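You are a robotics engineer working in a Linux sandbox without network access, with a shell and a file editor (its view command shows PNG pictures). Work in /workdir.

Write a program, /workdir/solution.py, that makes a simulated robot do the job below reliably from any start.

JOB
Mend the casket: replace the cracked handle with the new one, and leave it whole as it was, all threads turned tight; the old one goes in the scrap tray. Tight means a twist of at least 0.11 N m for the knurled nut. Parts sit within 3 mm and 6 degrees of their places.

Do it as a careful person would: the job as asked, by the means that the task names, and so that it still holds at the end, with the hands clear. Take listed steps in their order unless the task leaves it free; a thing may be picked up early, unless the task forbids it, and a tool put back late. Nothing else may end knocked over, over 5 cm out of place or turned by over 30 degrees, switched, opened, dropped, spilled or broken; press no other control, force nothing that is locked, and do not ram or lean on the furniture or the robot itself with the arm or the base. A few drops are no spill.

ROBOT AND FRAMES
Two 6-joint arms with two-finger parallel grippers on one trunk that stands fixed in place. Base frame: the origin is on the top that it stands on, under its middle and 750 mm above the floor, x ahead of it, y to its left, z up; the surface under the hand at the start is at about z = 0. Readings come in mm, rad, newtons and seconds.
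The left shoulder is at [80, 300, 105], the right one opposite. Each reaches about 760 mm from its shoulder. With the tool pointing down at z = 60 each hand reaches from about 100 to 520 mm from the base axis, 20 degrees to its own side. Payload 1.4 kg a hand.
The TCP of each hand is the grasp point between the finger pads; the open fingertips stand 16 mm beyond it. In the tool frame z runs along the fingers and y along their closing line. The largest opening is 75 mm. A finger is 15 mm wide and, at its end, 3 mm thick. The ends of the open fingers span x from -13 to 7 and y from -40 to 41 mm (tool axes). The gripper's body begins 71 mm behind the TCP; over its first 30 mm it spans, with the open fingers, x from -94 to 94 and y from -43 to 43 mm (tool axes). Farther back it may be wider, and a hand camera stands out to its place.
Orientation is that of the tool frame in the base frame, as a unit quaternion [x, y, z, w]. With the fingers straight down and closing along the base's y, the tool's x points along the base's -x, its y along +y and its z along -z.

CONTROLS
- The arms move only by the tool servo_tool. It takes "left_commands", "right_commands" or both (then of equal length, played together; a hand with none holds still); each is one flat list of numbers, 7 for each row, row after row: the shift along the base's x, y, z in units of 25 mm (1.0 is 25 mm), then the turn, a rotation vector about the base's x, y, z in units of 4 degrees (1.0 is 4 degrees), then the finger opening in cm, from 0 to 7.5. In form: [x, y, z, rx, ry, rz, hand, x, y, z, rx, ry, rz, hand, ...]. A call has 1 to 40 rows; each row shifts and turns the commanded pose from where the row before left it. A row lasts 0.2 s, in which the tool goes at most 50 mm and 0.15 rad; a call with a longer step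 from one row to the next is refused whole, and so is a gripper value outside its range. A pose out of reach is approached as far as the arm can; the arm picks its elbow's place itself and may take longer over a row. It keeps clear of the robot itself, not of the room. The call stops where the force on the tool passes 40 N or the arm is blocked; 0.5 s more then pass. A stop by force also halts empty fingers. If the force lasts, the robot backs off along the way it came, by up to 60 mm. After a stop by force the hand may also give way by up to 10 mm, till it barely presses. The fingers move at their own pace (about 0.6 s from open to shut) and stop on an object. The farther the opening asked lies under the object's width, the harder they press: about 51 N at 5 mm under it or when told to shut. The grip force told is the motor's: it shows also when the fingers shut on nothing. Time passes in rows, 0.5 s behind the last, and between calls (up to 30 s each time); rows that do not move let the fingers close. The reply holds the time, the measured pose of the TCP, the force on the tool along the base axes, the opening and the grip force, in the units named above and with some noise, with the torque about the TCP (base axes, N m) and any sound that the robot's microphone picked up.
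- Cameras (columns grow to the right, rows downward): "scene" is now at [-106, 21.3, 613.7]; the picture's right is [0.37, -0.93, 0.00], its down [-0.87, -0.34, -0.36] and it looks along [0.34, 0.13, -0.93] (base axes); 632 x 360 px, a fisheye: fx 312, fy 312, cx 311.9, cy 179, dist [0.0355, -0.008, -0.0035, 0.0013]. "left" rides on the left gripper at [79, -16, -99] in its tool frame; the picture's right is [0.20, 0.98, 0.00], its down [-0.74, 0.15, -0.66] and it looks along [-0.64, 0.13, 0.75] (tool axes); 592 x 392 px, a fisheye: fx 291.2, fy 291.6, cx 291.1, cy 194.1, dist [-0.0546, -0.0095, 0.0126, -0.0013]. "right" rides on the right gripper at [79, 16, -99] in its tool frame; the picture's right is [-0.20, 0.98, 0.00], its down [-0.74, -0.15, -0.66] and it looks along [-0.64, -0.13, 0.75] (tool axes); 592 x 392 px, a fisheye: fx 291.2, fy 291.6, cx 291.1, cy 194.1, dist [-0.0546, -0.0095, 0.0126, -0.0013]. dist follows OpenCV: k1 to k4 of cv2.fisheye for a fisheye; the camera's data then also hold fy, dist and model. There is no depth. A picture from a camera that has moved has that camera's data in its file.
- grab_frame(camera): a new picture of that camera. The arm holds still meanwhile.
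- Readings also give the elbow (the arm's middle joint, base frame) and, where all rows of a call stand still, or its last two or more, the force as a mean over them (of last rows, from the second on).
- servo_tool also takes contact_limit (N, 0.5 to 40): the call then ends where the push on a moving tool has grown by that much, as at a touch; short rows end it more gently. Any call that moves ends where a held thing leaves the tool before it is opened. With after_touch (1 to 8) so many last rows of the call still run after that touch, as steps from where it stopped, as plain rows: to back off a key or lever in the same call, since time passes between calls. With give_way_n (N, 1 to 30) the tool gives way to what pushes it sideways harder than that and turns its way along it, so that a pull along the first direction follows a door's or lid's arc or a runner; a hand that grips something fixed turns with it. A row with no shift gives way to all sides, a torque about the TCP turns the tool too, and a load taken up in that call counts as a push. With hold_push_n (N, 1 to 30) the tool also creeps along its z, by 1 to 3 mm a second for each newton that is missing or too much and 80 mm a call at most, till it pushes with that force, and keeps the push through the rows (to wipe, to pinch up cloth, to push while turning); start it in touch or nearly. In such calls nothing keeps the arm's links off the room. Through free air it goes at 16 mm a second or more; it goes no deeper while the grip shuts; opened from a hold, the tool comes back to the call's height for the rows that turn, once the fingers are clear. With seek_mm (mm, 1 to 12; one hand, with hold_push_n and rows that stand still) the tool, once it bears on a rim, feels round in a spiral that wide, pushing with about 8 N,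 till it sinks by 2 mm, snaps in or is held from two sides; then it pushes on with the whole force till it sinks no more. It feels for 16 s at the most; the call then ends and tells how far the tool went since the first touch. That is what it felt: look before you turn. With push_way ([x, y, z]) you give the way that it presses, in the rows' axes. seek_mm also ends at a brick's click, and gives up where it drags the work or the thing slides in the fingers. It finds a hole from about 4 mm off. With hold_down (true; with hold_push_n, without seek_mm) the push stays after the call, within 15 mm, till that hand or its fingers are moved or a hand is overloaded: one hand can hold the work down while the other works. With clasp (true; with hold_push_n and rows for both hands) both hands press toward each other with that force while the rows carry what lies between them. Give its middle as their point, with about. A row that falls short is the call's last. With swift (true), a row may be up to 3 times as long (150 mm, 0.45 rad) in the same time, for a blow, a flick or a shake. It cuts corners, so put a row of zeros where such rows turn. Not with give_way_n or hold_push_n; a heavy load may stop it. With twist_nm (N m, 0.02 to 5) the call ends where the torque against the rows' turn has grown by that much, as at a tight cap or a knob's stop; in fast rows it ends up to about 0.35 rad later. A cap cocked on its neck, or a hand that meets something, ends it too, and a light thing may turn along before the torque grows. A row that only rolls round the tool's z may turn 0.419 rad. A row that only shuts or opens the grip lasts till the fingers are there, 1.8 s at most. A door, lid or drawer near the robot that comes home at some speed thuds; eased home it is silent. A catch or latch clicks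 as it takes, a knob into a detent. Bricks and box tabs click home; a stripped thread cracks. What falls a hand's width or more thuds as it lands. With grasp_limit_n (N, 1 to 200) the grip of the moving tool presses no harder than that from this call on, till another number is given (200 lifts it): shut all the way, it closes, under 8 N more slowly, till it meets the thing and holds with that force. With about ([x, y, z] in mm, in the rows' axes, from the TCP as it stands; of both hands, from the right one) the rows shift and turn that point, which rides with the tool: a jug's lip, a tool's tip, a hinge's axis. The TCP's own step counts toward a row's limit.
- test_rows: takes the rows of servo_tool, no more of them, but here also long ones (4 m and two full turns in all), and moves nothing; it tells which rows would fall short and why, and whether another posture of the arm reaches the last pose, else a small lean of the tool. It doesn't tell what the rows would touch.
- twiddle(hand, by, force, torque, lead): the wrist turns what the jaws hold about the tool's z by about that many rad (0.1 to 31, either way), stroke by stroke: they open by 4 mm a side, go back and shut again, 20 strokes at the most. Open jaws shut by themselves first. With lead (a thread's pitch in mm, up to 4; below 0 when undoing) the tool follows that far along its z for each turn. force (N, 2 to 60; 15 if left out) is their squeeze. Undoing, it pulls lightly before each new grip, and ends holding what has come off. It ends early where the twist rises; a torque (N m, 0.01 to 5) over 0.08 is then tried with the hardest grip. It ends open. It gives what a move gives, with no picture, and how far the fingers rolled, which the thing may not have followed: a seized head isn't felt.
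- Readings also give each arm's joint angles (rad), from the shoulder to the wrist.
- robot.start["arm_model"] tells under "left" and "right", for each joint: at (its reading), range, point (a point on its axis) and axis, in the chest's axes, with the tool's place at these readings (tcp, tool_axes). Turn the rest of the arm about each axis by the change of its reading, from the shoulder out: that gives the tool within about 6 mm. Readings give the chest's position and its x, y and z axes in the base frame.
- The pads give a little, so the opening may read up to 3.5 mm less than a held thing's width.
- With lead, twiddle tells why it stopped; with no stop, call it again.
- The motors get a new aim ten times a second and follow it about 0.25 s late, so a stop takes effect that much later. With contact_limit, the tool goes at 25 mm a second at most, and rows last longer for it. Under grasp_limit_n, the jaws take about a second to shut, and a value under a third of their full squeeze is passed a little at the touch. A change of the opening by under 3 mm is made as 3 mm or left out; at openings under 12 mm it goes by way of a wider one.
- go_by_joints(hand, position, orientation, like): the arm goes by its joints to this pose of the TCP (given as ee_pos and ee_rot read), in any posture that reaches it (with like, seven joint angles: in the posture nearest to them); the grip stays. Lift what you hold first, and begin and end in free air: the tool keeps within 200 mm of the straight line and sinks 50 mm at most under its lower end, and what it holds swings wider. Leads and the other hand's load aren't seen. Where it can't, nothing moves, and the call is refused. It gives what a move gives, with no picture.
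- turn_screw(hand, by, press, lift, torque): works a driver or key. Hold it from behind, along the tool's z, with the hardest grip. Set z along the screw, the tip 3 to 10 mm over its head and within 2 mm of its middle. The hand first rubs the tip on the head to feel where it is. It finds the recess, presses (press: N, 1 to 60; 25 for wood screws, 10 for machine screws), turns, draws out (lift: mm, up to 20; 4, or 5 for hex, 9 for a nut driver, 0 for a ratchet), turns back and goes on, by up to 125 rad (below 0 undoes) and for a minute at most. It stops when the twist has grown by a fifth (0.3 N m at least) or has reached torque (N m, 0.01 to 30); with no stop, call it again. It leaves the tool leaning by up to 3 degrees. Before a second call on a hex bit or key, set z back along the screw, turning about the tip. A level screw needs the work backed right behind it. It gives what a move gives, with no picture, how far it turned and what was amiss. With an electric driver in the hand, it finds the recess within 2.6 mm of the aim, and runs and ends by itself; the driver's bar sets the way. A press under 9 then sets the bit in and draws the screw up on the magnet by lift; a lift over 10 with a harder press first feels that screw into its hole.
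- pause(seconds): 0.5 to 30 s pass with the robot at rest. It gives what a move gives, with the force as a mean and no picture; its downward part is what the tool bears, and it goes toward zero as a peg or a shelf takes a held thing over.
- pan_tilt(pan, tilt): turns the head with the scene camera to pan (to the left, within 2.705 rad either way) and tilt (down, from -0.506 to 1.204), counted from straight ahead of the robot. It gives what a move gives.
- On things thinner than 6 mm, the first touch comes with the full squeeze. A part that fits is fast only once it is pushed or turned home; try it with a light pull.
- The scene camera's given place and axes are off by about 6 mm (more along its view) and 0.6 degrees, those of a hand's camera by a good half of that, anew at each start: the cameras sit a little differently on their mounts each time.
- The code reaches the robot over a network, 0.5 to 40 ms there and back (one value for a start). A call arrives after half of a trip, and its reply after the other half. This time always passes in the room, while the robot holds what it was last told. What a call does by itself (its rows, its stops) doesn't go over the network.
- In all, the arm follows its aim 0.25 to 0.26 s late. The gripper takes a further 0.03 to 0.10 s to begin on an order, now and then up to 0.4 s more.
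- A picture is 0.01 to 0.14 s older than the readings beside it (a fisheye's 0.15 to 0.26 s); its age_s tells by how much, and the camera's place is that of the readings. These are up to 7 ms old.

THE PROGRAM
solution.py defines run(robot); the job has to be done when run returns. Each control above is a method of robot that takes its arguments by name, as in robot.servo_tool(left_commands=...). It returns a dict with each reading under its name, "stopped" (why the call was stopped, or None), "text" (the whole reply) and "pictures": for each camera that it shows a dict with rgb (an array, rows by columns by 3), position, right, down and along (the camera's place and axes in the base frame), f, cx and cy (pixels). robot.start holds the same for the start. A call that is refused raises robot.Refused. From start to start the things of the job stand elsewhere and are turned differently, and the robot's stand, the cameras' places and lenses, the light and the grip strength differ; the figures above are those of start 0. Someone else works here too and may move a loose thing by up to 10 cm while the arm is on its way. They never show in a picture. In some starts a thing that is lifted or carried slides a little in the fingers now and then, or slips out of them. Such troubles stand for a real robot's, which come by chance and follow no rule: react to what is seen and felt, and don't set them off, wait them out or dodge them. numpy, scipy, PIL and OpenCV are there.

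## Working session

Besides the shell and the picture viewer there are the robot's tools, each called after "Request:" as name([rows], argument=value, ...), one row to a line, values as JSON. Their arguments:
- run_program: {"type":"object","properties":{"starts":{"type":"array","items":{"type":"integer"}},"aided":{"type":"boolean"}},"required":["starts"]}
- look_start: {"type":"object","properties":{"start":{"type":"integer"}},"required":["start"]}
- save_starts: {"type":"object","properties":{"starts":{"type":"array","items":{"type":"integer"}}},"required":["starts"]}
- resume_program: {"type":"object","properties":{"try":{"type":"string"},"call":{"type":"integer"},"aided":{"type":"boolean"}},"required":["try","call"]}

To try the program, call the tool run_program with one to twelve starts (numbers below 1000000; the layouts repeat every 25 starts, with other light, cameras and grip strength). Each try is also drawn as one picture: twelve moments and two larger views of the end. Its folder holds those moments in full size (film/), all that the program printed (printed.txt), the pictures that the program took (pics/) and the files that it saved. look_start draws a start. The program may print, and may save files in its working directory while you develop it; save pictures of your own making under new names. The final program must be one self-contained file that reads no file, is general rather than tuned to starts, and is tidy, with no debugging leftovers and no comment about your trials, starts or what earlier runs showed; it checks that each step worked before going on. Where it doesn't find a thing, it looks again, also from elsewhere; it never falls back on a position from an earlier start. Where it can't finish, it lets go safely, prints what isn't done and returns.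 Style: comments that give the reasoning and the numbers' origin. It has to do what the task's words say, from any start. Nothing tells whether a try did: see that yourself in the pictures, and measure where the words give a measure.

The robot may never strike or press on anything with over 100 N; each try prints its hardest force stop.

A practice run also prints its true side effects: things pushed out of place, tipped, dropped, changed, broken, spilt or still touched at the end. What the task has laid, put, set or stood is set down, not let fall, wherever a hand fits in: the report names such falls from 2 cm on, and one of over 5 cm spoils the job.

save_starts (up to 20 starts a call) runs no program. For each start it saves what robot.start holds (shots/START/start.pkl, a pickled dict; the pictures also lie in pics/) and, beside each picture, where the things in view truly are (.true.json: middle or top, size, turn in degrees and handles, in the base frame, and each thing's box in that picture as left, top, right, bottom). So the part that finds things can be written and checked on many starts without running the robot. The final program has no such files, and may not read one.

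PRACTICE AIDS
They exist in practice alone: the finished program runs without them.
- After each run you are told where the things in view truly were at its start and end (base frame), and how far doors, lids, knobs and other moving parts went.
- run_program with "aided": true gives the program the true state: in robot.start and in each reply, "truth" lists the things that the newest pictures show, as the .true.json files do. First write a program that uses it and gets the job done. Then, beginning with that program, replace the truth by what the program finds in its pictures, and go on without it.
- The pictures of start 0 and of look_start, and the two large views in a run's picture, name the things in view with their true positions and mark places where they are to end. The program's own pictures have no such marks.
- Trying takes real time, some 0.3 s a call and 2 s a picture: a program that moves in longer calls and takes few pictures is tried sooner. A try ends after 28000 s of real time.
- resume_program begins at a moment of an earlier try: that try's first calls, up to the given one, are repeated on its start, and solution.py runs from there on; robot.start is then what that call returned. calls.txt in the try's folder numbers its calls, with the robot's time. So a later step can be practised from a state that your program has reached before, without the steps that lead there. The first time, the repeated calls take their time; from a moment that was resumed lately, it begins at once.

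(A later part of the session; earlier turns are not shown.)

```bash
cd /workdir && sed -n 1,360p src/d_job.py
```

```text
# ---------------------------------------------------------------- the job

PITCH = 1.0       # mm a turn, right-handed
THREAD = 6.0      # turns from a nut's seat to where it rests loose on the stud's tip
HOVER = 112.0     # the fingertips then clear a handle on the lid by 10 mm
BOW_GRIP = 24.0   # a handle is pinched this far above its underside
TURN = 2 * np.pi


class Disc:
    """A nut or a collar. Its places are those of the middle of its underside, in the casket's frame."""

    def __init__(self, kind, stud):
        self.kind = kind
        # Height; width as the fingers read it; radii at which the flat of its top ends; height of the pinch.
        self.height, self.width, self.face, self.bore, self.pinch = {
            "nut": (13.0, 24.0, 11.2, 4.2, 8.0), "collar": (8.0, 25.7, 12.0, 4.6, 6.5)}[kind]
        self.seat = np.array([stud * STUD_X, 0, LID + TAB + (8 if kind == "nut" else 0)])
        # It waits on the lid, beside the handle: a short, low way, and the seam tells exactly where it is.
        self.shelf = np.array([stud * 50.0, 38 if kind == "nut" else -38, LID])
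        self.at = self.seat.copy()

    def on_stud(self):
        return np.linalg.norm(self.at[:2] - self.seat[:2]) < 3 and self.at[2] > LID + 3


class Job:
    def __init__(self, robot):
        self.robot = robot
        self.arms = [Arm(robot, side) for side in ("left", "right")]
        self.tracker = Tracker(self.arms)
        self.tuned = set()   # the arms whose joint offsets are known
        self.things = {}     # frames of the tray and the new handle
        self.nuts, self.collars = ([Disc(kind, stud) for stud in (1, -1)] for kind in ("nut", "collar"))
        self.held = None     # origin and axes of what is in the fingers, from the pinch point in the tool's axes
        self.rest = None     # a pose at which that could be laid down
        self.view = None     # the last picture of the lid
        self.trail = np.zeros(3)

    # ------------------------------------------------------------ getting about

    def lid(self, point):
        return place(self.tracker.casket, point)

    def leaning(self, pose, arm=None):
        """The pose, with the fingers leaning away from the arm's foot by as much as the wrist needs."""
        arm, pose = arm or self.arm, np.array(pose, float)
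        out = arm.bearing(pose) - pose[3]
        for extra in np.arange(0, 0.8, 0.05):
            leaning = pose + np.r_[0, 0, 0, 0, np.cos(out), np.sin(out)] * extra
            if arm.room(leaning) > 0.06:
                return leaning
        raise Trouble(f"{np.round(pose[:3])} is out of the {arm.side} arm's reach")

    def rise(self, height=HOVER):
        pose = self.arm.pose()
        if pose[2] < height - 6:
            self.arm.move(self.leaning(np.r_[pose[:2], height, pose[3:]]), step=15)

    def travel(self, pose, opening=None, height=HOVER):
        """Goes up, across and down to a pose."""
        self.rise(height)
        above = [self.leaning(np.r_[pose[:2], height, pose[3:]])] if pose[2] < height - 6 else []
        self.arm.move(*above, self.leaning(pose), opening=opening)

    def park(self, arm):
        """Takes a hand out to its own side, clear of the work and of the head's view."""
        pose, side = arm.pose(), np.sign(arm.points[0, 1])
        away = np.r_[arm.points[0, :2] + [230, 110 * side], 170, 0.45 * side, 0.2, 0]
        if np.linalg.norm(away[:3] - pose[:3]) > 25:
            arm.move(self.leaning(np.r_[pose[:2], max(pose[2], 135), pose[3:]], arm), away)

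    def use(self, arm):
        """Changes hands. A hand new to the work first sees the lid from two sides, which tells its offsets."""
        if arm is not self.arm:
            self.park(self.arm)
            self.arm = arm
        if arm not in self.tuned:
            for turn in (0.5, -0.5):
                centre = self.lid([0, 0, 135])
                self.travel(np.r_[centre, arm.bearing(centre) + turn, 0, 0], 75)
                self.fix("first")
            self.tuned.add(arm)

    def use_nearer(self, point):
        """The left hand works, for the tray is on its side, unless the right one is needed for reach."""
        left, right = (np.linalg.norm(point[:2] - arm.points[0, :2]) for arm in self.arms)
        self.use(self.arms[int(left > max(right, 470))])

    def heights(self, points, but=None):
        """How high the casket and what is on it stand under these points, with 2 mm to spare all round."""
        p = local(self.tracker.casket, points)
        z, width, depth = bow(p[:, 0])
        top = np.where(box_distance(p, 112, 60) < 2, LID, -10)
        top = np.where((np.abs(p[:, 1]) < width + 2) & (np.abs(p[:, 0]) < 62), LID + z + depth, top)
        top = np.where(np.hypot(np.abs(p[:, 0]) - STUD_X, p[:, 1]) < 5, STUD_TOP, top)
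        for disc in self.nuts + self.collars:
            if disc is not but:
                near = np.linalg.norm(p[:, :2] - disc.at[:2], axis=1) < 15.5
                top = np.where(near, np.maximum(top, disc.at[2] + disc.height), top)
        return top

    def fouls(self, arm, pose, opening, but=None):
        """How deep the fingers or the gripper's body would stand in the casket or in what is on it."""
        body = np.mgrid[-94:95:47, -43:44:43, -82:-81].reshape(3, -1).T
        points = np.vstack([*arm.fingers(opening), body]) @ tool_axes(*pose[3:]).T + pose[:3]
        return max((self.heights(points, but) - points[:, 2]).max(), 0)

    # ------------------------------------------------------------ seeing

    def survey(self, thing):
        """Looks for a thing with the head's camera, both hands out of the way."""
        for arm in self.arms:
            self.park(arm)
        for pan in (0.0, 0.6, -0.6):
            self.robot.pan_tilt(pan=pan, tilt=1.2)
            self.robot.pause(seconds=0.5)
            view = View(self.robot.grab_frame(camera="scene")["pictures"]["scene"])
            frames = {name: spot(view, name, (280, 110), (200, 360)) for name in ("casket", "tray", "new handle")}
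            note("survey", frames)
            if frames[thing] is not None:
                self.things.update({name: frame for name, frame in frames.items() if frame is not None})
                return frames[thing]
        raise Trouble(f"the {thing} is nowhere to be seen")

    def fix(self, tag=""):
        """Takes a picture that tells where the hand is over the lid."""
        self.view = self.arm.look()
        ok = self.tracker.update(self.arm, self.view)
        report(self, tag, ok)
        if not ok:
            self.tuned.clear()
            raise Trouble("the casket is not where it was")

    def find_casket(self):
        known = self.tracker.casket.copy()
        frame = self.survey("casket")
        for arm in self.arms:
            reply = self.robot.start
            for _ in range(3):
                if arm.eye is None:
                    arm.eye = find_eye(View(reply["pictures"][arm.side]), arm.side, reply)
                if arm.eye is None:   # the fingers may stand out better against another ground
                    arm.move(arm.pose() + [-30, 0, 0, 0.3, 0, 0], opening=75)
                    reply = {**self.robot.pause(seconds=0.5), **self.robot.grab_frame(camera=arm.side)}
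            if arm.eye is None:
                raise Trouble(f"the {arm.side} hand's camera doesn't show its fingers")
        # Both ends of the casket look alike; they keep the names that they were first given.
        self.tracker.guess(np.r_[frame[:2], known[2] + wrap(2 * (frame[2] - known[2])) / 2])
        self.use_nearer(frame)
        for name in self.things:   # the head's camera errs alike for all things
            self.things[name] = self.things[name] + np.r_[self.tracker.casket[:2] - frame[:2], 0]

    def over(self, point, yaw, lean, opening=None, tilt=0.0):
        """Brings the fingers above a point of the casket's frame, checked by a picture."""
        for _ in range(3):
            self.travel(np.r_[self.lid([*point[:2], HOVER]), yaw, lean, tilt], opening)
            self.fix("over")
            if np.linalg.norm(self.arm.frame()[0][:2] - self.lid(point)[:2]) < 8:
                return

    def sight(self, disc, guess, span):
        """Looks in the last picture for a disc near a place of the casket's frame, and notes where it is."""
        found = find_disc(self.view, disc, self.lid(guess), span)
        note("sight", disc.kind, None if found is None else local(self.tracker.casket, found), round(find_disc.score, 2), round(find_disc.brass, 2))
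        if found is None:
            return False
        top = found + disc.height * UP
        ray = top - self.view.pos
        for other in self.nuts + self.collars:
            aside = np.cross(self.lid(other.at + other.height * UP) - top, ray / np.linalg.norm(ray))
            if other is not disc and not (other.on_stud() and span < 9) and np.linalg.norm(aside) < 8:
                return False
        disc.at = local(self.tracker.casket, found)
        if guess[2] > LID + 3:
            # On its stud it can only be higher or lower: where the line of sight passes the stud.
            along = (self.lid(disc.seat) - top)[:2] @ ray[:2] / (ray[:2] @ ray[:2])
            disc.at = local(self.tracker.casket, found + along * ray)
            note("on stud", disc.at)
        return True

    def locate(self, disc):
        """Finds a disc: where it was last, else on its stud, else anywhere on the lid or round the casket."""
        last = disc.at.copy()
        self.use_nearer(self.lid(last))
        yaw, lean = self.stance(disc, [last])
        self.over(last, yaw, lean, 38)
        if self.sight(disc, last, 8) and (disc.on_stud() or last[2] < LID + 3):
            return
        disc.at = last
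        raise Trouble(f"a {disc.kind} is nowhere to be seen")

    # ------------------------------------------------------------ holding

    def stance(self, disc, places, yaws=(0, 0.3, -0.3, 0.6, -0.6, 0.9, -0.9, 1.3, -1.3)):
        """The yaw and the least lean with which a disc can be held at these places and lifted from them."""
        arm, points = self.arm, self.lid(places) + disc.pinch * UP
        best = (np.inf,)
        for lean in np.arange(0, 0.56, 0.07):
            for turn in yaws:
                yaw = arm.bearing(points.mean(0)) + turn
                poses = [np.r_[point + 3 * lean * UP, yaw, lean, 0] for point in points]
                cost = 10 * lean + abs(turn)
                if cost < best[0] and min(arm.room(np.r_[pose[:2], z, pose[3:]]) for pose in poses for z in (pose[2], 102)) > 0.07:
                    cost += sum(self.fouls(arm, pose, 38, disc) for pose in poses if np.abs(pose[2] - 83) > 3)
                    best = min(best, (cost, yaw, lean))
        if len(best) == 1:
            raise Trouble(f"a {disc.kind} is out of reach")
        return best[1:]

    def reach_down(self, pose):
        self.arm.move(pose, step=8)
        self.arm.settle(pose, 2.0)

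    def shut(self, width, force=200):
        """Closes the fingers on a thing that they should find this wide."""
        self.arm.grip(0, force)
        self.check_grip(width)

    def check_grip(self, width):
        if abs(self.arm.width - width) > 2.2:
            raise Trouble(f"the fingers are {self.arm.width:.0f} mm apart, not {width:.0f}")

    def hold(self, origin, axes=np.eye(3)):
        """Notes how a thing with this pose lies in the fingers."""
        point, tool = self.arm.frame()
        self.held = tool.T @ (origin - point), tool.T @ axes

    def load(self):
        """The pose of the thing in the fingers."""
        point, tool = self.arm.frame()
        return point + tool @ self.held[0], tool @ self.held[1]

    def carrying(self, origin, turn=0.0):
        """The tool's pose that has the held thing level at origin, turned from how it is now by turn."""
        axes = self.load()[1]
        tool = spin(UP, np.arctan2(axes[1, 0], axes[0, 0]) + turn) @ self.held[1].T
        yaw, pitch, tilt = Rotation.from_matrix(tool @ np.diag([-1.0, 1.0, -1.0])).as_euler("ZYX")
        near = self.arm.pose()[3] + turn
        return np.r_[origin - tool @ self.held[0], near + wrap(yaw - near), -pitch, tilt]

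    def touch_down(self):
        """Lowers the held thing until it goes no farther, and lets go."""
        for _ in range(6):
            went = self.arm.sink(3)
            note("touch", round(went, 1), self.arm.force)
            if went < 1.2:
                break
        self.release()

    def release(self):
        self.arm.send([self.arm.slack()], max(self.arm.width + 13, 36))
        self.held = self.rest = None

    def take(self, disc, yaw, lean):
        """Grips a disc that has just been seen, and sees how it lies in the fingers."""
        point = self.lid(disc.at) + (disc.pinch + 3 * lean) * UP   # leaning fingers reach lower
        if abs(self.arm.pose()[3] - yaw) > 0.1:
            self.over(disc.at, yaw, lean, 38)
        self.reach_down(np.r_[point, yaw, lean, 0])
        self.shut(disc.width)
        self.fix("shut")
        if not self.sight(disc, disc.at, 5):
            raise Trouble(f"the {disc.kind} doesn't lie level in the fingers")
        self.hold(self.lid(disc.at))
        note("held", self.held[0])

    def lay(self, disc, turn=0.0):
        """Carries the held disc to its place beside the handle."""
        self.carry(disc, disc.shelf, turn)
        self.arm.move(self.carrying(self.lid(disc.shelf + 3 * UP)), step=8)
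        self.fix("above")
        disc.at = np.r_[local(self.tracker.casket, self.load()[0])[:2], LID]
        self.touch_down()

    def carry(self, disc, target, turn=0.0):
        """Lifts the held disc just clear of all that is in its way and takes it above a place of the casket's frame."""
        start, end = self.load()[0], self.lid(target)
        way = (np.linspace(start, end, 30)[:, None] + circle(14, 0, 12)[0]).reshape(-1, 3)
        height = max(self.heights(way, disc).max(), STUD_TOP) + 6
        if start[2] < height - 2:
            self.arm.move(self.carrying(np.r_[start[:2], height]), step=6)
        self.rest = self.carrying(self.lid(disc.shelf), turn)
        self.arm.move(self.carrying(np.r_[end[:2], height], turn), step=12)
        self.check_grip(disc.width)

    def thread(self, studs, ledge, check):
        """Lowers the held part past a ledge of the studs: their tips, or the tops of their shanks.

        A hole has 0.9 mm of play, and a part that bears on a ledge doesn't slide, for the wrist is softer than
        the friction. So it is lined up in the air, lowered with a light push, and lifted for another go if it
        stays up; later goes try a little to each side. check() renews how the part lies in the fingers.
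        """
        arm, gap = self.arm, 1 + len(studs)
        middle = np.array([np.mean(studs), 0, ledge + gap])

        def state():
            origin, axes = self.load()
            turn = wrap(2 * (self.tracker.casket[2] - np.arctan2(axes[1, 0], axes[0, 0]))) / 2 * (len(studs) - 1)
            return origin + np.outer(studs - middle[0], axes[:, 0]), turn

        for attempt, aside in enumerate([*np.zeros((3, 3)), *circle(0.8, 0, 6)[0]]):
            if attempt == 0 or len(studs) > 1:
                pose = self.carrying(self.lid(middle + UP), state()[1])
                arm.move(pose, step=4)
                arm.settle(pose, 3.0, 1.5)
            for _ in range(6):
                self.fix("lining up")
                check()
                holes, turn = state()
                error = self.lid(middle + aside) - holes.mean(0)
                high = holes[:, 2].min() - middle[2]
                note("error", error, round(turn * STUD_X, 2), holes[:, 2], "drift", arm.drift * 1e3)
                if abs(high) > 1.3:
                    arm.sink(high, holes.mean(0))
                elif np.hypot(*error[:2]) + STUD_X * abs(turn) < 0.3 + 0.15 * len(studs):
                    break
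                arm.nudge(holes.mean(0), error, turn)
            holes = state()[0]
            nearest = min(holes, key=lambda hole: np.linalg.norm(hole - arm.points[1]))
            arm.sink(min(holes[:, 2].max(), nearest[2] + 2) - ledge + 3.5, nearest)
            self.fix("lowered")
            check()
            holes = state()[0]
            note("ledge", ledge, "attempt", attempt, local(self.tracker.casket, holes).ravel())
            if holes[:, 2].max() < ledge - 1.6:
                return
            arm.sink(holes[:, 2].max() - ledge - gap, holes.mean(0))
        raise Trouble("a part doesn't go onto its stud")

    def put_on(self, disc, yaw, lean):
        """Takes a disc from where it lies and lowers it over the tip of its stud."""
        def check():
            self.check_grip(disc.width)
            point = self.load()[0]
            found = find_disc(self.view, disc, point, 4)
            note("in hand", None if found is None else self.arm.frame()[1].T @ (found - point), round(find_disc.score, 2))
            if found is None or np.linalg.norm(found - point) > 1.5:
                raise Trouble(f"the {disc.kind} has slid in the fingers")

        self.take(disc, yaw, lean)
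        self.carry(disc, disc.seat)
        disc.at = disc.shelf.copy()
        self.thread(disc.seat[:1], STUD_TOP, check)
        self.rest, disc.at = None, disc.seat + THREAD * PITCH * UP * (disc.kind == "nut")
        return check

    # ------------------------------------------------------------ the nuts

    def sweep(self, nut):
        """The lean and the widest range of yaw for strokes at a nut."""
        point, also = self.lid(nut.seat + 17 * UP), self.lid([[*nut.seat[:2], 102], [*nut.shelf[:2], 102]])
        yaws = self.arm.bearing(point) + np.arange(-1.8, 1.81, 0.15)
        best, middle = (0,), len(yaws) // 2
        for lean in np.arange(0, 0.5, 0.07):
            free = np.array([self.arm.room([*point, yaw, lean, 0]) > 0.08 for yaw in yaws])
            if free[middle] and all(self.arm.room([*p, yaws[middle], lean, 0]) > 0.07 for p in also):
                low = yaws[middle - np.r_[free[middle::-1], False].argmin() + 1]
                high = yaws[middle + np.r_[free[middle:], False].argmin() - 1]
```

```bash
cd /workdir && sed -n 360,700p src/d_job.py; cat src/z_dev.py; cat show.py pic.py dev.py
```

```text
                high = yaws[middle + np.r_[free[middle:], False].argmin() - 1]
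                best = max(best, (high - low - 2 * lean, lean, low, high))
        if best[0] <= 0:
            raise Trouble("a nut is out of reach")
        return best[1:]

    def at_nut(self, nut, yaw, lean):
        """The pose for turning a nut. The fingertips stay 4 mm above the collar, which must not turn along."""
        return np.r_[self.lid([*nut.seat[:2], nut.seat[2] + 9.5 + 3 * lean + 0.8 * (nut.at[2] - nut.seat[2])]), yaw, lean, 0]

    def regrip(self, nut, yaw, lean):
        """Lets go of a nut and swings round it to a yaw. The arm trails alike each time, which is learnt."""
        arm, pose = self.arm, self.at_nut(nut, yaw, lean)
        arm.follow([arm.q, *arm.path(arm.pose(), pose + np.r_[self.trail, 0, 0, 0], 30, 0.24)], 35)
        self.held = None
        error = pose[:3] - arm.frame()[0]
        self.trail = np.clip(self.trail + 0.4 * error, -3, 3)
        if abs(error[2]) > 2 or np.linalg.norm(error[:2]) > 3.5:
            arm.settle(pose, 2, 1.2, 2)

    def turn(self, nut, start, end, lean, force, speed=0.24, press=0.0):
        """Grips a nut with that force and turns it from one yaw to another, following the thread."""
        arm = self.arm
        first = np.r_[self.lid(nut.seat)[:2], arm.pose()[2], start, lean, 0]
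        rise = np.clip(nut.at[2] + PITCH * (end - start) / TURN - nut.seat[2], 0, THREAD * PITCH) + nut.seat[2] - nut.at[2]
        path = arm.path(first, first + [0, 0, rise - press, end - start, 0, 0], 30, speed)
        arm.send(arm.lead([arm.q] * (arm.opening > 0) + path), 0, grasp_limit_n=force)
        nut.at[2] += rise
        report(self, f"turned {end - start:.2f} {nut.at[2]:.1f} z{first[2]:.1f} {self.trail}", None)
        self.check_grip(nut.width)

    def turn_gently(self, nut, start, end, lean):
        """A stroke at the top of the thread, slow and with a light push. True if the nut has left the stud even so."""
        if self.held is None:
            self.shut(nut.width, 30)
            self.fix("gripped")
            self.hold(self.lid(nut.at))
        self.turn(nut, start, end, lean, 30, 0.15, 1.5)
        self.fix("gently")
        return self.load()[0][2] > nut.at[2] + 1.5

    def gauge(self, nut):
        """How many turns a nut stands above its seat, by a picture; good to about half a turn."""
        self.fix("gauge")
        if not self.sight(nut, np.r_[nut.seat[:2], nut.at[2]], 7) or not nut.on_stud():
            raise Trouble("a nut has left its stud")
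        return (nut.at[2] - nut.seat[2]) / PITCH

    def unscrew(self, nut):
        self.locate(nut)
        if not nut.on_stud():
            return
        lean, low, high = self.sweep(nut)
        self.over(nut.seat, low, lean, 38)
        self.reach_down(self.at_nut(nut, low, lean))
        self.trail = np.zeros(3)
        done = self.gauge(nut)
        done = done if done > 1 else 0
        nut.at = nut.seat + done * PITCH * UP
        # The thread is to end in the middle of the last stroke, so that a loose nut is never let go.
        left = max((THREAD - done) * TURN - (high - low) / 2, 0)
        for k in range(int(np.ceil(left / (high - low)))):
            angle = min(left, high - low)
            self.regrip(nut, low, lean)
            self.turn(nut, low, low + angle, lean, 30)
            left -= angle
            if k % 4 == 3:
                self.fix("turned")
        self.regrip(nut, low, lean)
        if not self.turn_gently(nut, low, high, lean):
            self.arm.sink(-3)   # a short pull tells whether it is off the thread
            self.fix("pulled")
            if self.load()[0][2] < nut.at[2] + 1.2:
                nut.at[2] -= 1
                raise Trouble("a nut is still on its thread")
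        self.lay(nut, (low - high) / 2)

    def screw_on(self, nut):
        self.locate(nut)
        lean, low, high = self.sweep(nut)
        self.trail = np.zeros(3)
        if nut.on_stud():
            self.over(nut.seat, high, lean, 38)
            self.reach_down(self.at_nut(nut, high, lean))
            left = self.gauge(nut)
        else:
            yaw, tip = self.stance(nut, [nut.at, nut.seat])
            self.put_on(nut, yaw, tip)
            self.release()
            left = THREAD
        # The fingers slip round the nut at 0.011 N m for each N of grip: a limit that keeps the thread whole.
        # Turning free, the reading stays under 0.1 N m, so close to the seat it is watched step by step.
        for k in range(int((THREAD + 2.5) * TURN / (high - low))):
            self.regrip(nut, high, lean)
            yaw, firm = max(high - max(left - 0.7, 0) * TURN, low), False
            if left > THREAD - 1:
                if self.turn_gently(nut, high, low, lean):
                    self.lay(nut, (high - low) / 2)
                    raise Trouble("a nut doesn't catch its thread")
            elif yaw < high:
                self.turn(nut, high, yaw, lean, GRIP)
            while yaw > low + 0.1 and not firm:
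                self.turn(nut, yaw, max(yaw - 0.4, low), lean, GRIP, 0.15)
                yaw, firm = max(yaw - 0.4, low), self.arm.moment[2] > 0.17
            left -= (high - yaw) / TURN
            if k % 4 == 3:
                self.fix("turned")
            if firm and self.tighten(nut, (low + high) / 2, lean):
                self.release()
                return
        raise Trouble("a nut doesn't get tight")

    def tighten(self, nut, yaw, lean):
        """Takes a fresh grip and turns until the fingers slip; True if the nut then bore the twist, down on its seat."""
        self.regrip(nut, yaw + 0.4, lean)
        self.arm.settle(self.at_nut(nut, yaw + 0.4, lean), 1.5)
        twists = []
        for k in range(3):
            self.turn(nut, yaw + 0.4 - 0.25 * k, yaw + 0.15 - 0.25 * k, lean, GRIP + 4, 0.07)
            twists.append(self.arm.moment[2])
        return min(twists[1:]) > 0.2 and self.gauge(nut) < 1.0

    # ------------------------------------------------------------ the collars

    def remove_collar(self, collar):
        self.locate(collar)
        if collar.on_stud():
            collar.at[2] = collar.seat[2]
            self.take(collar, *self.stance(collar, [collar.at, collar.shelf]))
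            self.lay(collar)

    def fit_collar(self, collar):
        self.locate(collar)
        if collar.on_stud():
            return
        check = self.put_on(collar, *self.stance(collar, [collar.at, collar.seat]))
        self.thread(collar.seat[:1], SHANK, check)
        self.touch_down()

    # ------------------------------------------------------------ the handles

    def plan_carry(self, source, low, target, high, offset):
        """The arm, its yaws at both ends, its lean and its tilt for moving a handle that it pinches off its middle."""
        best = (np.inf,)
        for arm in self.arms:
            for lean in np.arange(0, 0.55, 0.1):
                for tilt in (0, 0.12, -0.12, 0.24, -0.24):
                    cost = lean + 2 * abs(tilt) + 0.35 * (arm is not self.arms[0])
                    if cost < best[0]:
                        ends = [self.grasp_yaw(arm, frame, heights, offset, lean, tilt)
                                for frame, heights in ((source, low), (target, high))]
                        if None not in ends:
                            best = (cost, arm, *ends, lean, tilt)
        if len(best) == 1:
            raise Trouble("a handle is out of reach")
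        note("plan", best[1].side, np.array(best[2:]))
        return best[1:]

    def grasp_yaw(self, arm, frame, heights, offset, lean, tilt):
        """The better of the two yaws along a handle at which an arm can hold it at these heights, or None."""
        ways = []
        for flip in (0, np.pi):
            yaw = arm.bearing(frame) + wrap(frame[2] + flip - arm.bearing(frame))
            poses = [np.r_[place((*frame[:2], yaw), [offset, 0, z + BOW_GRIP]), yaw, lean, tilt] for z in heights]
            room = min(map(arm.room, poses))
            if room > 0.07 and (heights[0] >= LID or not self.fouls(arm, poses[0], 36)):
                ways.append((min(room, 0.25), -abs(yaw - arm.bearing(frame)), yaw))
        return max(ways)[2] if ways else None

    def find(self, thing, vantages):
        """Measures the tray or the new handle from the first of the poses vantages(frame) that shows it well."""
        for afresh in (False, True):
            if afresh or thing not in self.things:
                if self.held is not None:
                    self.rise(135)
                self.survey(thing)
            for pose in vantages(self.things[thing]):
                self.travel(pose, 75 if self.held is None else None, 125)
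                found = measure(self.arm.look(), thing, self.things[thing])
                if found is not None:
                    self.things[thing] = found[:3]
                    return found
        raise Trouble(f"the {thing} can't be made out")

    def behind(self, frame):
        """Poses from which an empty hand sees all of a thing on the bench: the picture ends 79 mm behind the pinch."""
        foot = self.arm.points[0, :2]
        radius = np.clip(np.linalg.norm(frame[:2] - foot) - 60, 110, 400)
        for turn, aside in ((0, 0), (0.5, -0.15), (-0.5, 0.15)):
            bearing = self.arm.bearing(frame) + aside
            yield np.r_[place((*foot, bearing), [radius, 0, 135]), bearing + turn, 0, 0]

    def scrap(self):
        if "tray" not in self.things:
            self.survey("tray")
        arm, yaw, yaw2, lean, tilt = self.plan_carry(self.tracker.casket, (LID, 94), self.things["tray"], (4, 40), -10)
        self.use(arm)
        self.over(np.zeros(3), yaw, lean, 36, tilt)
        yaw += wrap(2 * (self.tracker.casket[2] - yaw)) / 2
        pose = np.r_[place((*self.tracker.casket[:2], yaw), [-10, 0, LID + BOW_GRIP + 2]), yaw, lean, tilt]
        self.reach_down(pose)
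        self.shut(18.2)
        self.hold(self.lid([0, 0, LID]), spin(UP, yaw))
        arm.move(pose + [0, 0, 32, 0, 0, 0], step=6)
        self.fix("old lifted")
        self.check_grip(18.2)

        def beside(frame):
            """The handle hides the middle of the picture, so the tray is looked at from one side."""
            yaw = yaw2 + wrap(2 * (frame[2] - yaw2)) / 2
            side = np.sign(local((*frame[:2], yaw), self.lid([0, 0, 0]))[1])
            return [np.r_[place((*frame[:2], yaw), [x, y * side, 130]), yaw, lean, tilt] for x, y in ((0, 75), (-40, 90), (0, -75))]

        for _ in range(3):
            tray = self.find("tray", beside)[:3]
            axes = self.load()[1]
            turn = wrap(2 * (tray[2] - np.arctan2(axes[1, 0], axes[0, 0]))) / 2
            self.rest = self.carrying(np.r_[tray[:2], 4], turn)
            self.travel(self.rest + [0, 0, 40, 0, 0, 0], height=125)
            frame, sides, _ = fit_tray(arm.look(), tray)
            note("tray close", frame, sides)
            if sides > 0.6 and np.linalg.norm(frame[:2] - tray[:2]) < 12:
                break
        else:
            raise Trouble("the tray keeps moving")
        self.check_grip(18.2)
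        self.reach_down(self.carrying(np.r_[frame[:2], 8], frame[2] - tray[2]))
        self.touch_down()
        self.rise(125)

    def renew(self):
        offset = -28.0   # pinched this far towards the camera, the nearer hole lies right under it
        self.use_nearer(self.lid([0, 0, 0]))
        found = self.find("new handle", self.behind)
        for _ in range(4):
            arm, yaw, yaw2, lean, tilt = self.plan_carry(found, (0, 20), self.tracker.casket, (LID, 92), offset)
            if arm is not self.arm:
                self.use(arm)
                found = self.find("new handle", self.behind)
                continue
            # A last look from just above it, for it may have been moved meanwhile.
            self.travel(np.r_[place((*found[:2], yaw), [offset, 0, found[3] + 58]), yaw, lean, tilt], 60, 125)
            before, found = found, measure(arm.look(), "new handle", found)
            if found is None:
                found = self.find("new handle", self.behind)
            elif np.linalg.norm(found[:2] - before[:2]) < 15 and abs(wrap(2 * (found[2] - yaw))) < 0.3:
                break
            self.things["new handle"] = found[:3]
        else:
            raise Trouble("the new handle keeps moving")
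        yaw += wrap(2 * (found[2] - yaw)) / 2
        pose = np.r_[place((*found[:2], yaw), [offset, 0, found[3] + BOW_GRIP]), yaw, lean, tilt]
        arm.grip(40)
        self.reach_down(pose)
        self.hold(np.r_[found[:2], found[3]], spin(UP, yaw))
        self.shut(18.2)
        self.view = arm.look()
        self.check_handle()
        self.rest = self.carrying(self.load()[0])
        arm.move(self.leaning(pose + [0, 0, 25, 0, 0, 0]), step=10)
        lifted = self.leaning(np.r_[pose[:2], 122, pose[3:]])
        lifted[2] += 120 * np.linalg.norm(lifted[4:] - pose[4:])   # leaning farther dips one end
        arm.move(self.leaning(lifted), self.carrying(self.lid([0, 0, 95]), yaw2 - yaw))
        self.fix("handle over")
        self.check_handle()
        for ledge in (STUD_TOP, SHANK):
            self.thread(np.array([-STUD_X, STUD_X]), ledge, self.check_handle)
            self.rest = None
        arm.move(self.carrying(self.lid([0, 0, LID + 1])), step=3)
        self.touch_down()
        self.rise()
        self.fix("handle left")

    def check_handle(self):
        """Renews from the last picture how the new handle lies in the fingers."""
        self.check_grip(18.2)
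        origin, axes, share = fit_handle(self.view, *self.load(), [3, 1, 3, 0.04, 0.03, 0.02], (6, 3, 2))
        if share < 0.6:
            raise Trouble("the new handle has slid in the fingers")
        self.hold(origin, axes)
        note("in hand", self.held[0], rotvec(self.held[1] @ np.diag([-1, 1, -1])) * 57.3, round(share, 2))

    # ------------------------------------------------------------ the whole

    def let_go(self):
        """Lays down whatever is in the fingers and lifts them clear."""
        try:
            if self.arm.opening == 0 and self.arm.width > 10:
                if self.rest is not None:
                    self.travel(self.rest + [0, 0, 4, 0, 0, 0], height=max(self.arm.pose()[2], 104))
                self.touch_down()
        finally:
            self.release()
            self.rise(125)

    def attempt(self, step, *parts):
        """Does a step, starting over from a fresh look whenever it goes wrong."""
        for _ in range(TRIES):
            try:
                if not self.tuned:
                    self.find_casket()
                step(*parts)
                return True
            except (Trouble, self.robot.Refused) as trouble:
                print(f"Trouble: {trouble}")
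            try:
                self.let_go()
            except (Trouble, self.robot.Refused) as trouble:
                print(f"Trouble in letting go: {trouble}")
        return False

    def steps(self):
        return [("finding the casket", lambda: None),
                *[("unscrewing a nut", self.unscrew, nut) for nut in self.nuts],
                *[("taking off a collar", self.remove_collar, collar) for collar in self.collars[::-1]],
                ("scrapping the cracked handle", self.scrap),
                ("fitting the new handle", self.renew),
                *[("putting back a collar", self.fit_collar, collar) for collar in self.collars],
                *[("tightening a nut", self.screw_on, nut) for nut in self.nuts[::-1]],
                ("clearing the hands", lambda: self.park(self.arm))]


GRIP = 20
TRIES = 3
import pickle, time, traceback, os, sys
np.set_printoptions(precision=2, suppress=True, linewidth=250)
class Logged:
    def __init__(s, robot):
        s._r = robot; s.log = [('start', {}, {k: v for k, v in robot.start.items()})]; s.start = robot.start; s.Refused = robot.Refused
    def __getattr__(s, name):
        f = getattr(s._r, name)
        def g(**kw):
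            t = time.time(); r = f(**kw); s.log.append((name, kw, dict(r, real=time.time() - t)))
            if 'heard' in r['text'] or 'sound' in r['text']: print('SOUND', len(s.log) - 1, [l for l in r['text'].split('\n') if 'heard' in l or 'sound' in l])
            return r
        return g
def note(*a): print('   ', *a)
def report(job, tag, ok):
    a, T = job.arm, job.tracker
    tr = [t for t in a.reply.get('truth', []) if 'centre' in t]
    c = [t for t in tr if t['name'] == 'green casket']
    s = ''
    if c:
        f = [*c[0]['centre'][:2], T.casket[2] + wrap(2 * (np.radians(c[0]['yaw']) - T.casket[2])) / 2]
        s = f"cask {c[0]['centre']} {c[0]['yaw']} {c[0]['tilt']} " + ' '.join(f"{t['name'].split()[0 if 'handle' in t['name'][4:] else 1][:3]}{local(f, t['centre']).round().astype(int)}{t['yaw']:.0f}/{t['tilt']}" for t in tr if t['name'] in ('knurled nut', 'handle collar', 'cracked handle', 'new handle') and np.linalg.norm(t['centre'][:2] - a.frame()[0][:2]) < 33)
    print(f"{len(job.robot.log) - 1 + job.base} t{a.reply['time_s']:.0f} {tag}", '' if ok is None else (bool(ok), *np.round(T.quality).astype(int).tolist()), 'pinch', local(T.casket, a.frame()[0]).round(1), 'w', a.width, 'F', a.force, 'Mz', a.moment[2], s)
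    if ok is not None:
        job.robot.log[-1][2]['meta'] = dict(tag=tag, casket=T.casket.copy(), offsets=a.offsets.copy(), q=a.q.copy(), width=a.width, eye=a.eye, truth=tr, side=a.side, held=job.held)
def dump(job, k):
    st = dict(k=k, calls=len(job.robot.log) - 1 + job.base, start=job.start0, things=job.things, discs=[d.at for d in job.nuts + job.collars], T=(job.tracker.state, job.tracker.cov),
              arms=[(a.eye, a.offsets, a.aim, a.opening, job.tracker.last[a], a.drift, a.band, a in job.tuned) for a in job.arms], side=job.arms.index(job.arm))
    pickle.dump(st, open(f'state{k}.pkl', 'wb')); print('== step', k, 'done at call', st['calls'])
def run(robot):
    robot = Logged(robot); first = 0; t0 = time.time(); out = sys.stdout; sys.stdout = open('dev.txt', 'w', buffering=1)
    try:
        if RESUME:
            st = pickle.load(open(RESUME, 'rb')); now = robot.start; robot.start = st['start']
            job = Job(robot); job.things = st['things']; job.tracker.state, job.tracker.cov = st['T']
            for d, at in zip(job.nuts + job.collars, st['discs']): d.at = at
            now = robot.pause(seconds=0.5)
            for a, v in zip(job.arms, st['arms']):
                a.eye, a.offsets, a.aim, a.opening, job.tracker.last[a], a.drift, a.band, tuned = v; a.read(now)
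                if tuned: job.tuned.add(a)
            job.arm = job.arms[st['side']]; first = st['k'] + 1; job.base = st['calls']
        else:
            job = Job(robot); job.base = 0
        job.start0 = robot.start
        for k, (name, f, *args) in enumerate(job.steps()):
            if first <= k <= LAST:
                if not job.attempt(f, *args): print('FAILED', k, name); break
                dump(job, k)
        if 'extra' in globals(): extra(job)
    except Exception: traceback.print_exc(file=sys.stdout)
    pickle.dump(robot.log, open('log.pkl', 'wb'))
    print('real', round(time.time() - t0), 'cpu', round(time.process_time()), 'calls', len(robot.log)); sys.stdout.close(); sys.stdout = out
    lines = open('dev.txt').readlines(); print(''.join([l[:110].rstrip() + '\n' for l in lines if l.startswith(('Trouble', 'SOUND', 'FAILED', 'Traceback'))][:8] + lines[-2:])[-700:])
import sys,glob,re
# show.py run from_step to_step
t=open(glob.glob(f'runs/{sys.argv[1]}*/dev.txt')[0] if not glob.glob(f'runs/{sys.argv[1]}/dev.txt') else f'runs/{sys.argv[1]}/dev.txt').read().split('\n')
a,b=int(sys.argv[2]),int(sys.argv[3]); k=0
for l in t:
    if a<=k<=b and not re.match(r'(left|right|chest|head|time)[_ ]',l):
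        l=re.sub(r'cask \[(\S+)\.0, (\S+)\.0, (\S+)\.0\]',r'c\1,\2,\3',l); l=re.sub(r'\[ +','[',l); l=re.sub(r' +',' ',l); l=l.replace('True, ','').replace('pinch ','').replace('None ','').replace(', ',' ')
        if len(sys.argv)<5 or re.search(sys.argv[4],l): print(l[:230])
    m=re.match(r'== step (\d+)',l)
    if m: k=int(m.group(1))+1
# pic.py cols scale run:call ...   (call = index in log of the grab_frame; crop with run:call:x0,y0,x1,y1)
import sys,cv2,numpy as np,pickle,glob
cols=int(sys.argv[1]); sc=float(sys.argv[2]); logs={}; ims=[]
for a in sys.argv[3:]:
    f=a.split(':'); run=f[0]
    if run not in logs: logs[run]=pickle.load(open(f'runs/{run}/log.pkl','rb'))
    for c in f[1].split(','):
        i=int(c)
        while logs[run][i][0]!='grab_frame': i+=1
        im=list(logs[run][i][2]['pictures'].values())[0]['rgb'][...,::-1].copy()
        if len(f)>2: x0,y0,x1,y1=map(int,f[2].split(',')); im=im[y0:y1,x0:x1]
        im=cv2.resize(im,None,fx=sc,fy=sc,interpolation=cv2.INTER_CUBIC if sc>1 else cv2.INTER_AREA)
        cv2.putText(im,f'{run[4:]} {i}',(5,18),0,0.55,(0,255,255),1); ims.append(im)
H=max(i.shape[0] for i in ims); W=max(i.shape[1] for i in ims)
ims=[cv2.copyMakeBorder(i,0,H-i.shape[0],0,W-i.shape[1],0) for i in ims]
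while len(ims)%cols: ims.append(ims[0]*0)
cv2.imwrite('pics/m1.png',np.vstack([np.hstack(ims[i:i+cols]) for i in range(0,len(ims),cols)]))
import pickle, json, sys, types, glob, os, time
src=''.join(open('/workdir/src/'+f).read() for f in sorted(os.listdir('/workdir/src')) if f[0] in 'abcdefgh' and f.endswith('.py'))
note=lambda *a: None
exec(compile(src,'sol','exec'))
np.set_printoptions(precision=2, suppress=True, linewidth=200)
class Fake:
    def __init__(s,start): s.start=start
def load(run):
    return pickle.load(open(f'/workdir/runs/{run}/log.pkl','rb'))
def draw(view,pts,sc=2,col=(255,0,255),im=None):
    if im is None: im=cv2.resize(view.rgb[...,::-1].astype(np.uint8),None,fx=sc,fy=sc,interpolation=cv2.INTER_CUBIC)
    for p in view.pixels(pts).reshape(-1,2):
        cv2.circle(im,(int(round((p[0]+.5)*sc-.5)),int(round((p[1]+.5)*sc-.5))),1,col,-1)
    return im
def metas(run, every=False):
    """yields index, meta, view getter, arm"""
    log=load(run); arms={s:Arm(Fake(log[0][2]),s) for s in ('left','right')}; m=None
    for i,(n,kw,r) in enumerate(log):
        if n=='grab_frame' and kw['camera']!='scene' and ('meta' in r or every and m):
            if 'meta' in r:
                m=r['meta']; a=arms[m['side']]; a.q,a.offsets,a.eye,a.width=m['q'],m['offsets'],m['eye'],m['width']
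            else: a.read(log[i-1][2]); m=dict(m,tag='-',truth=[t for t in r.get('truth',[]) if 'centre' in t])
            yield i,m,(lambda r=r,a=a,m=m: _v(r,a,m)),a
def _v(r,a,m):
    v=View(r['pictures'][m['side']]); a.mount(v,a.offsets); a.mask(v); return v
```

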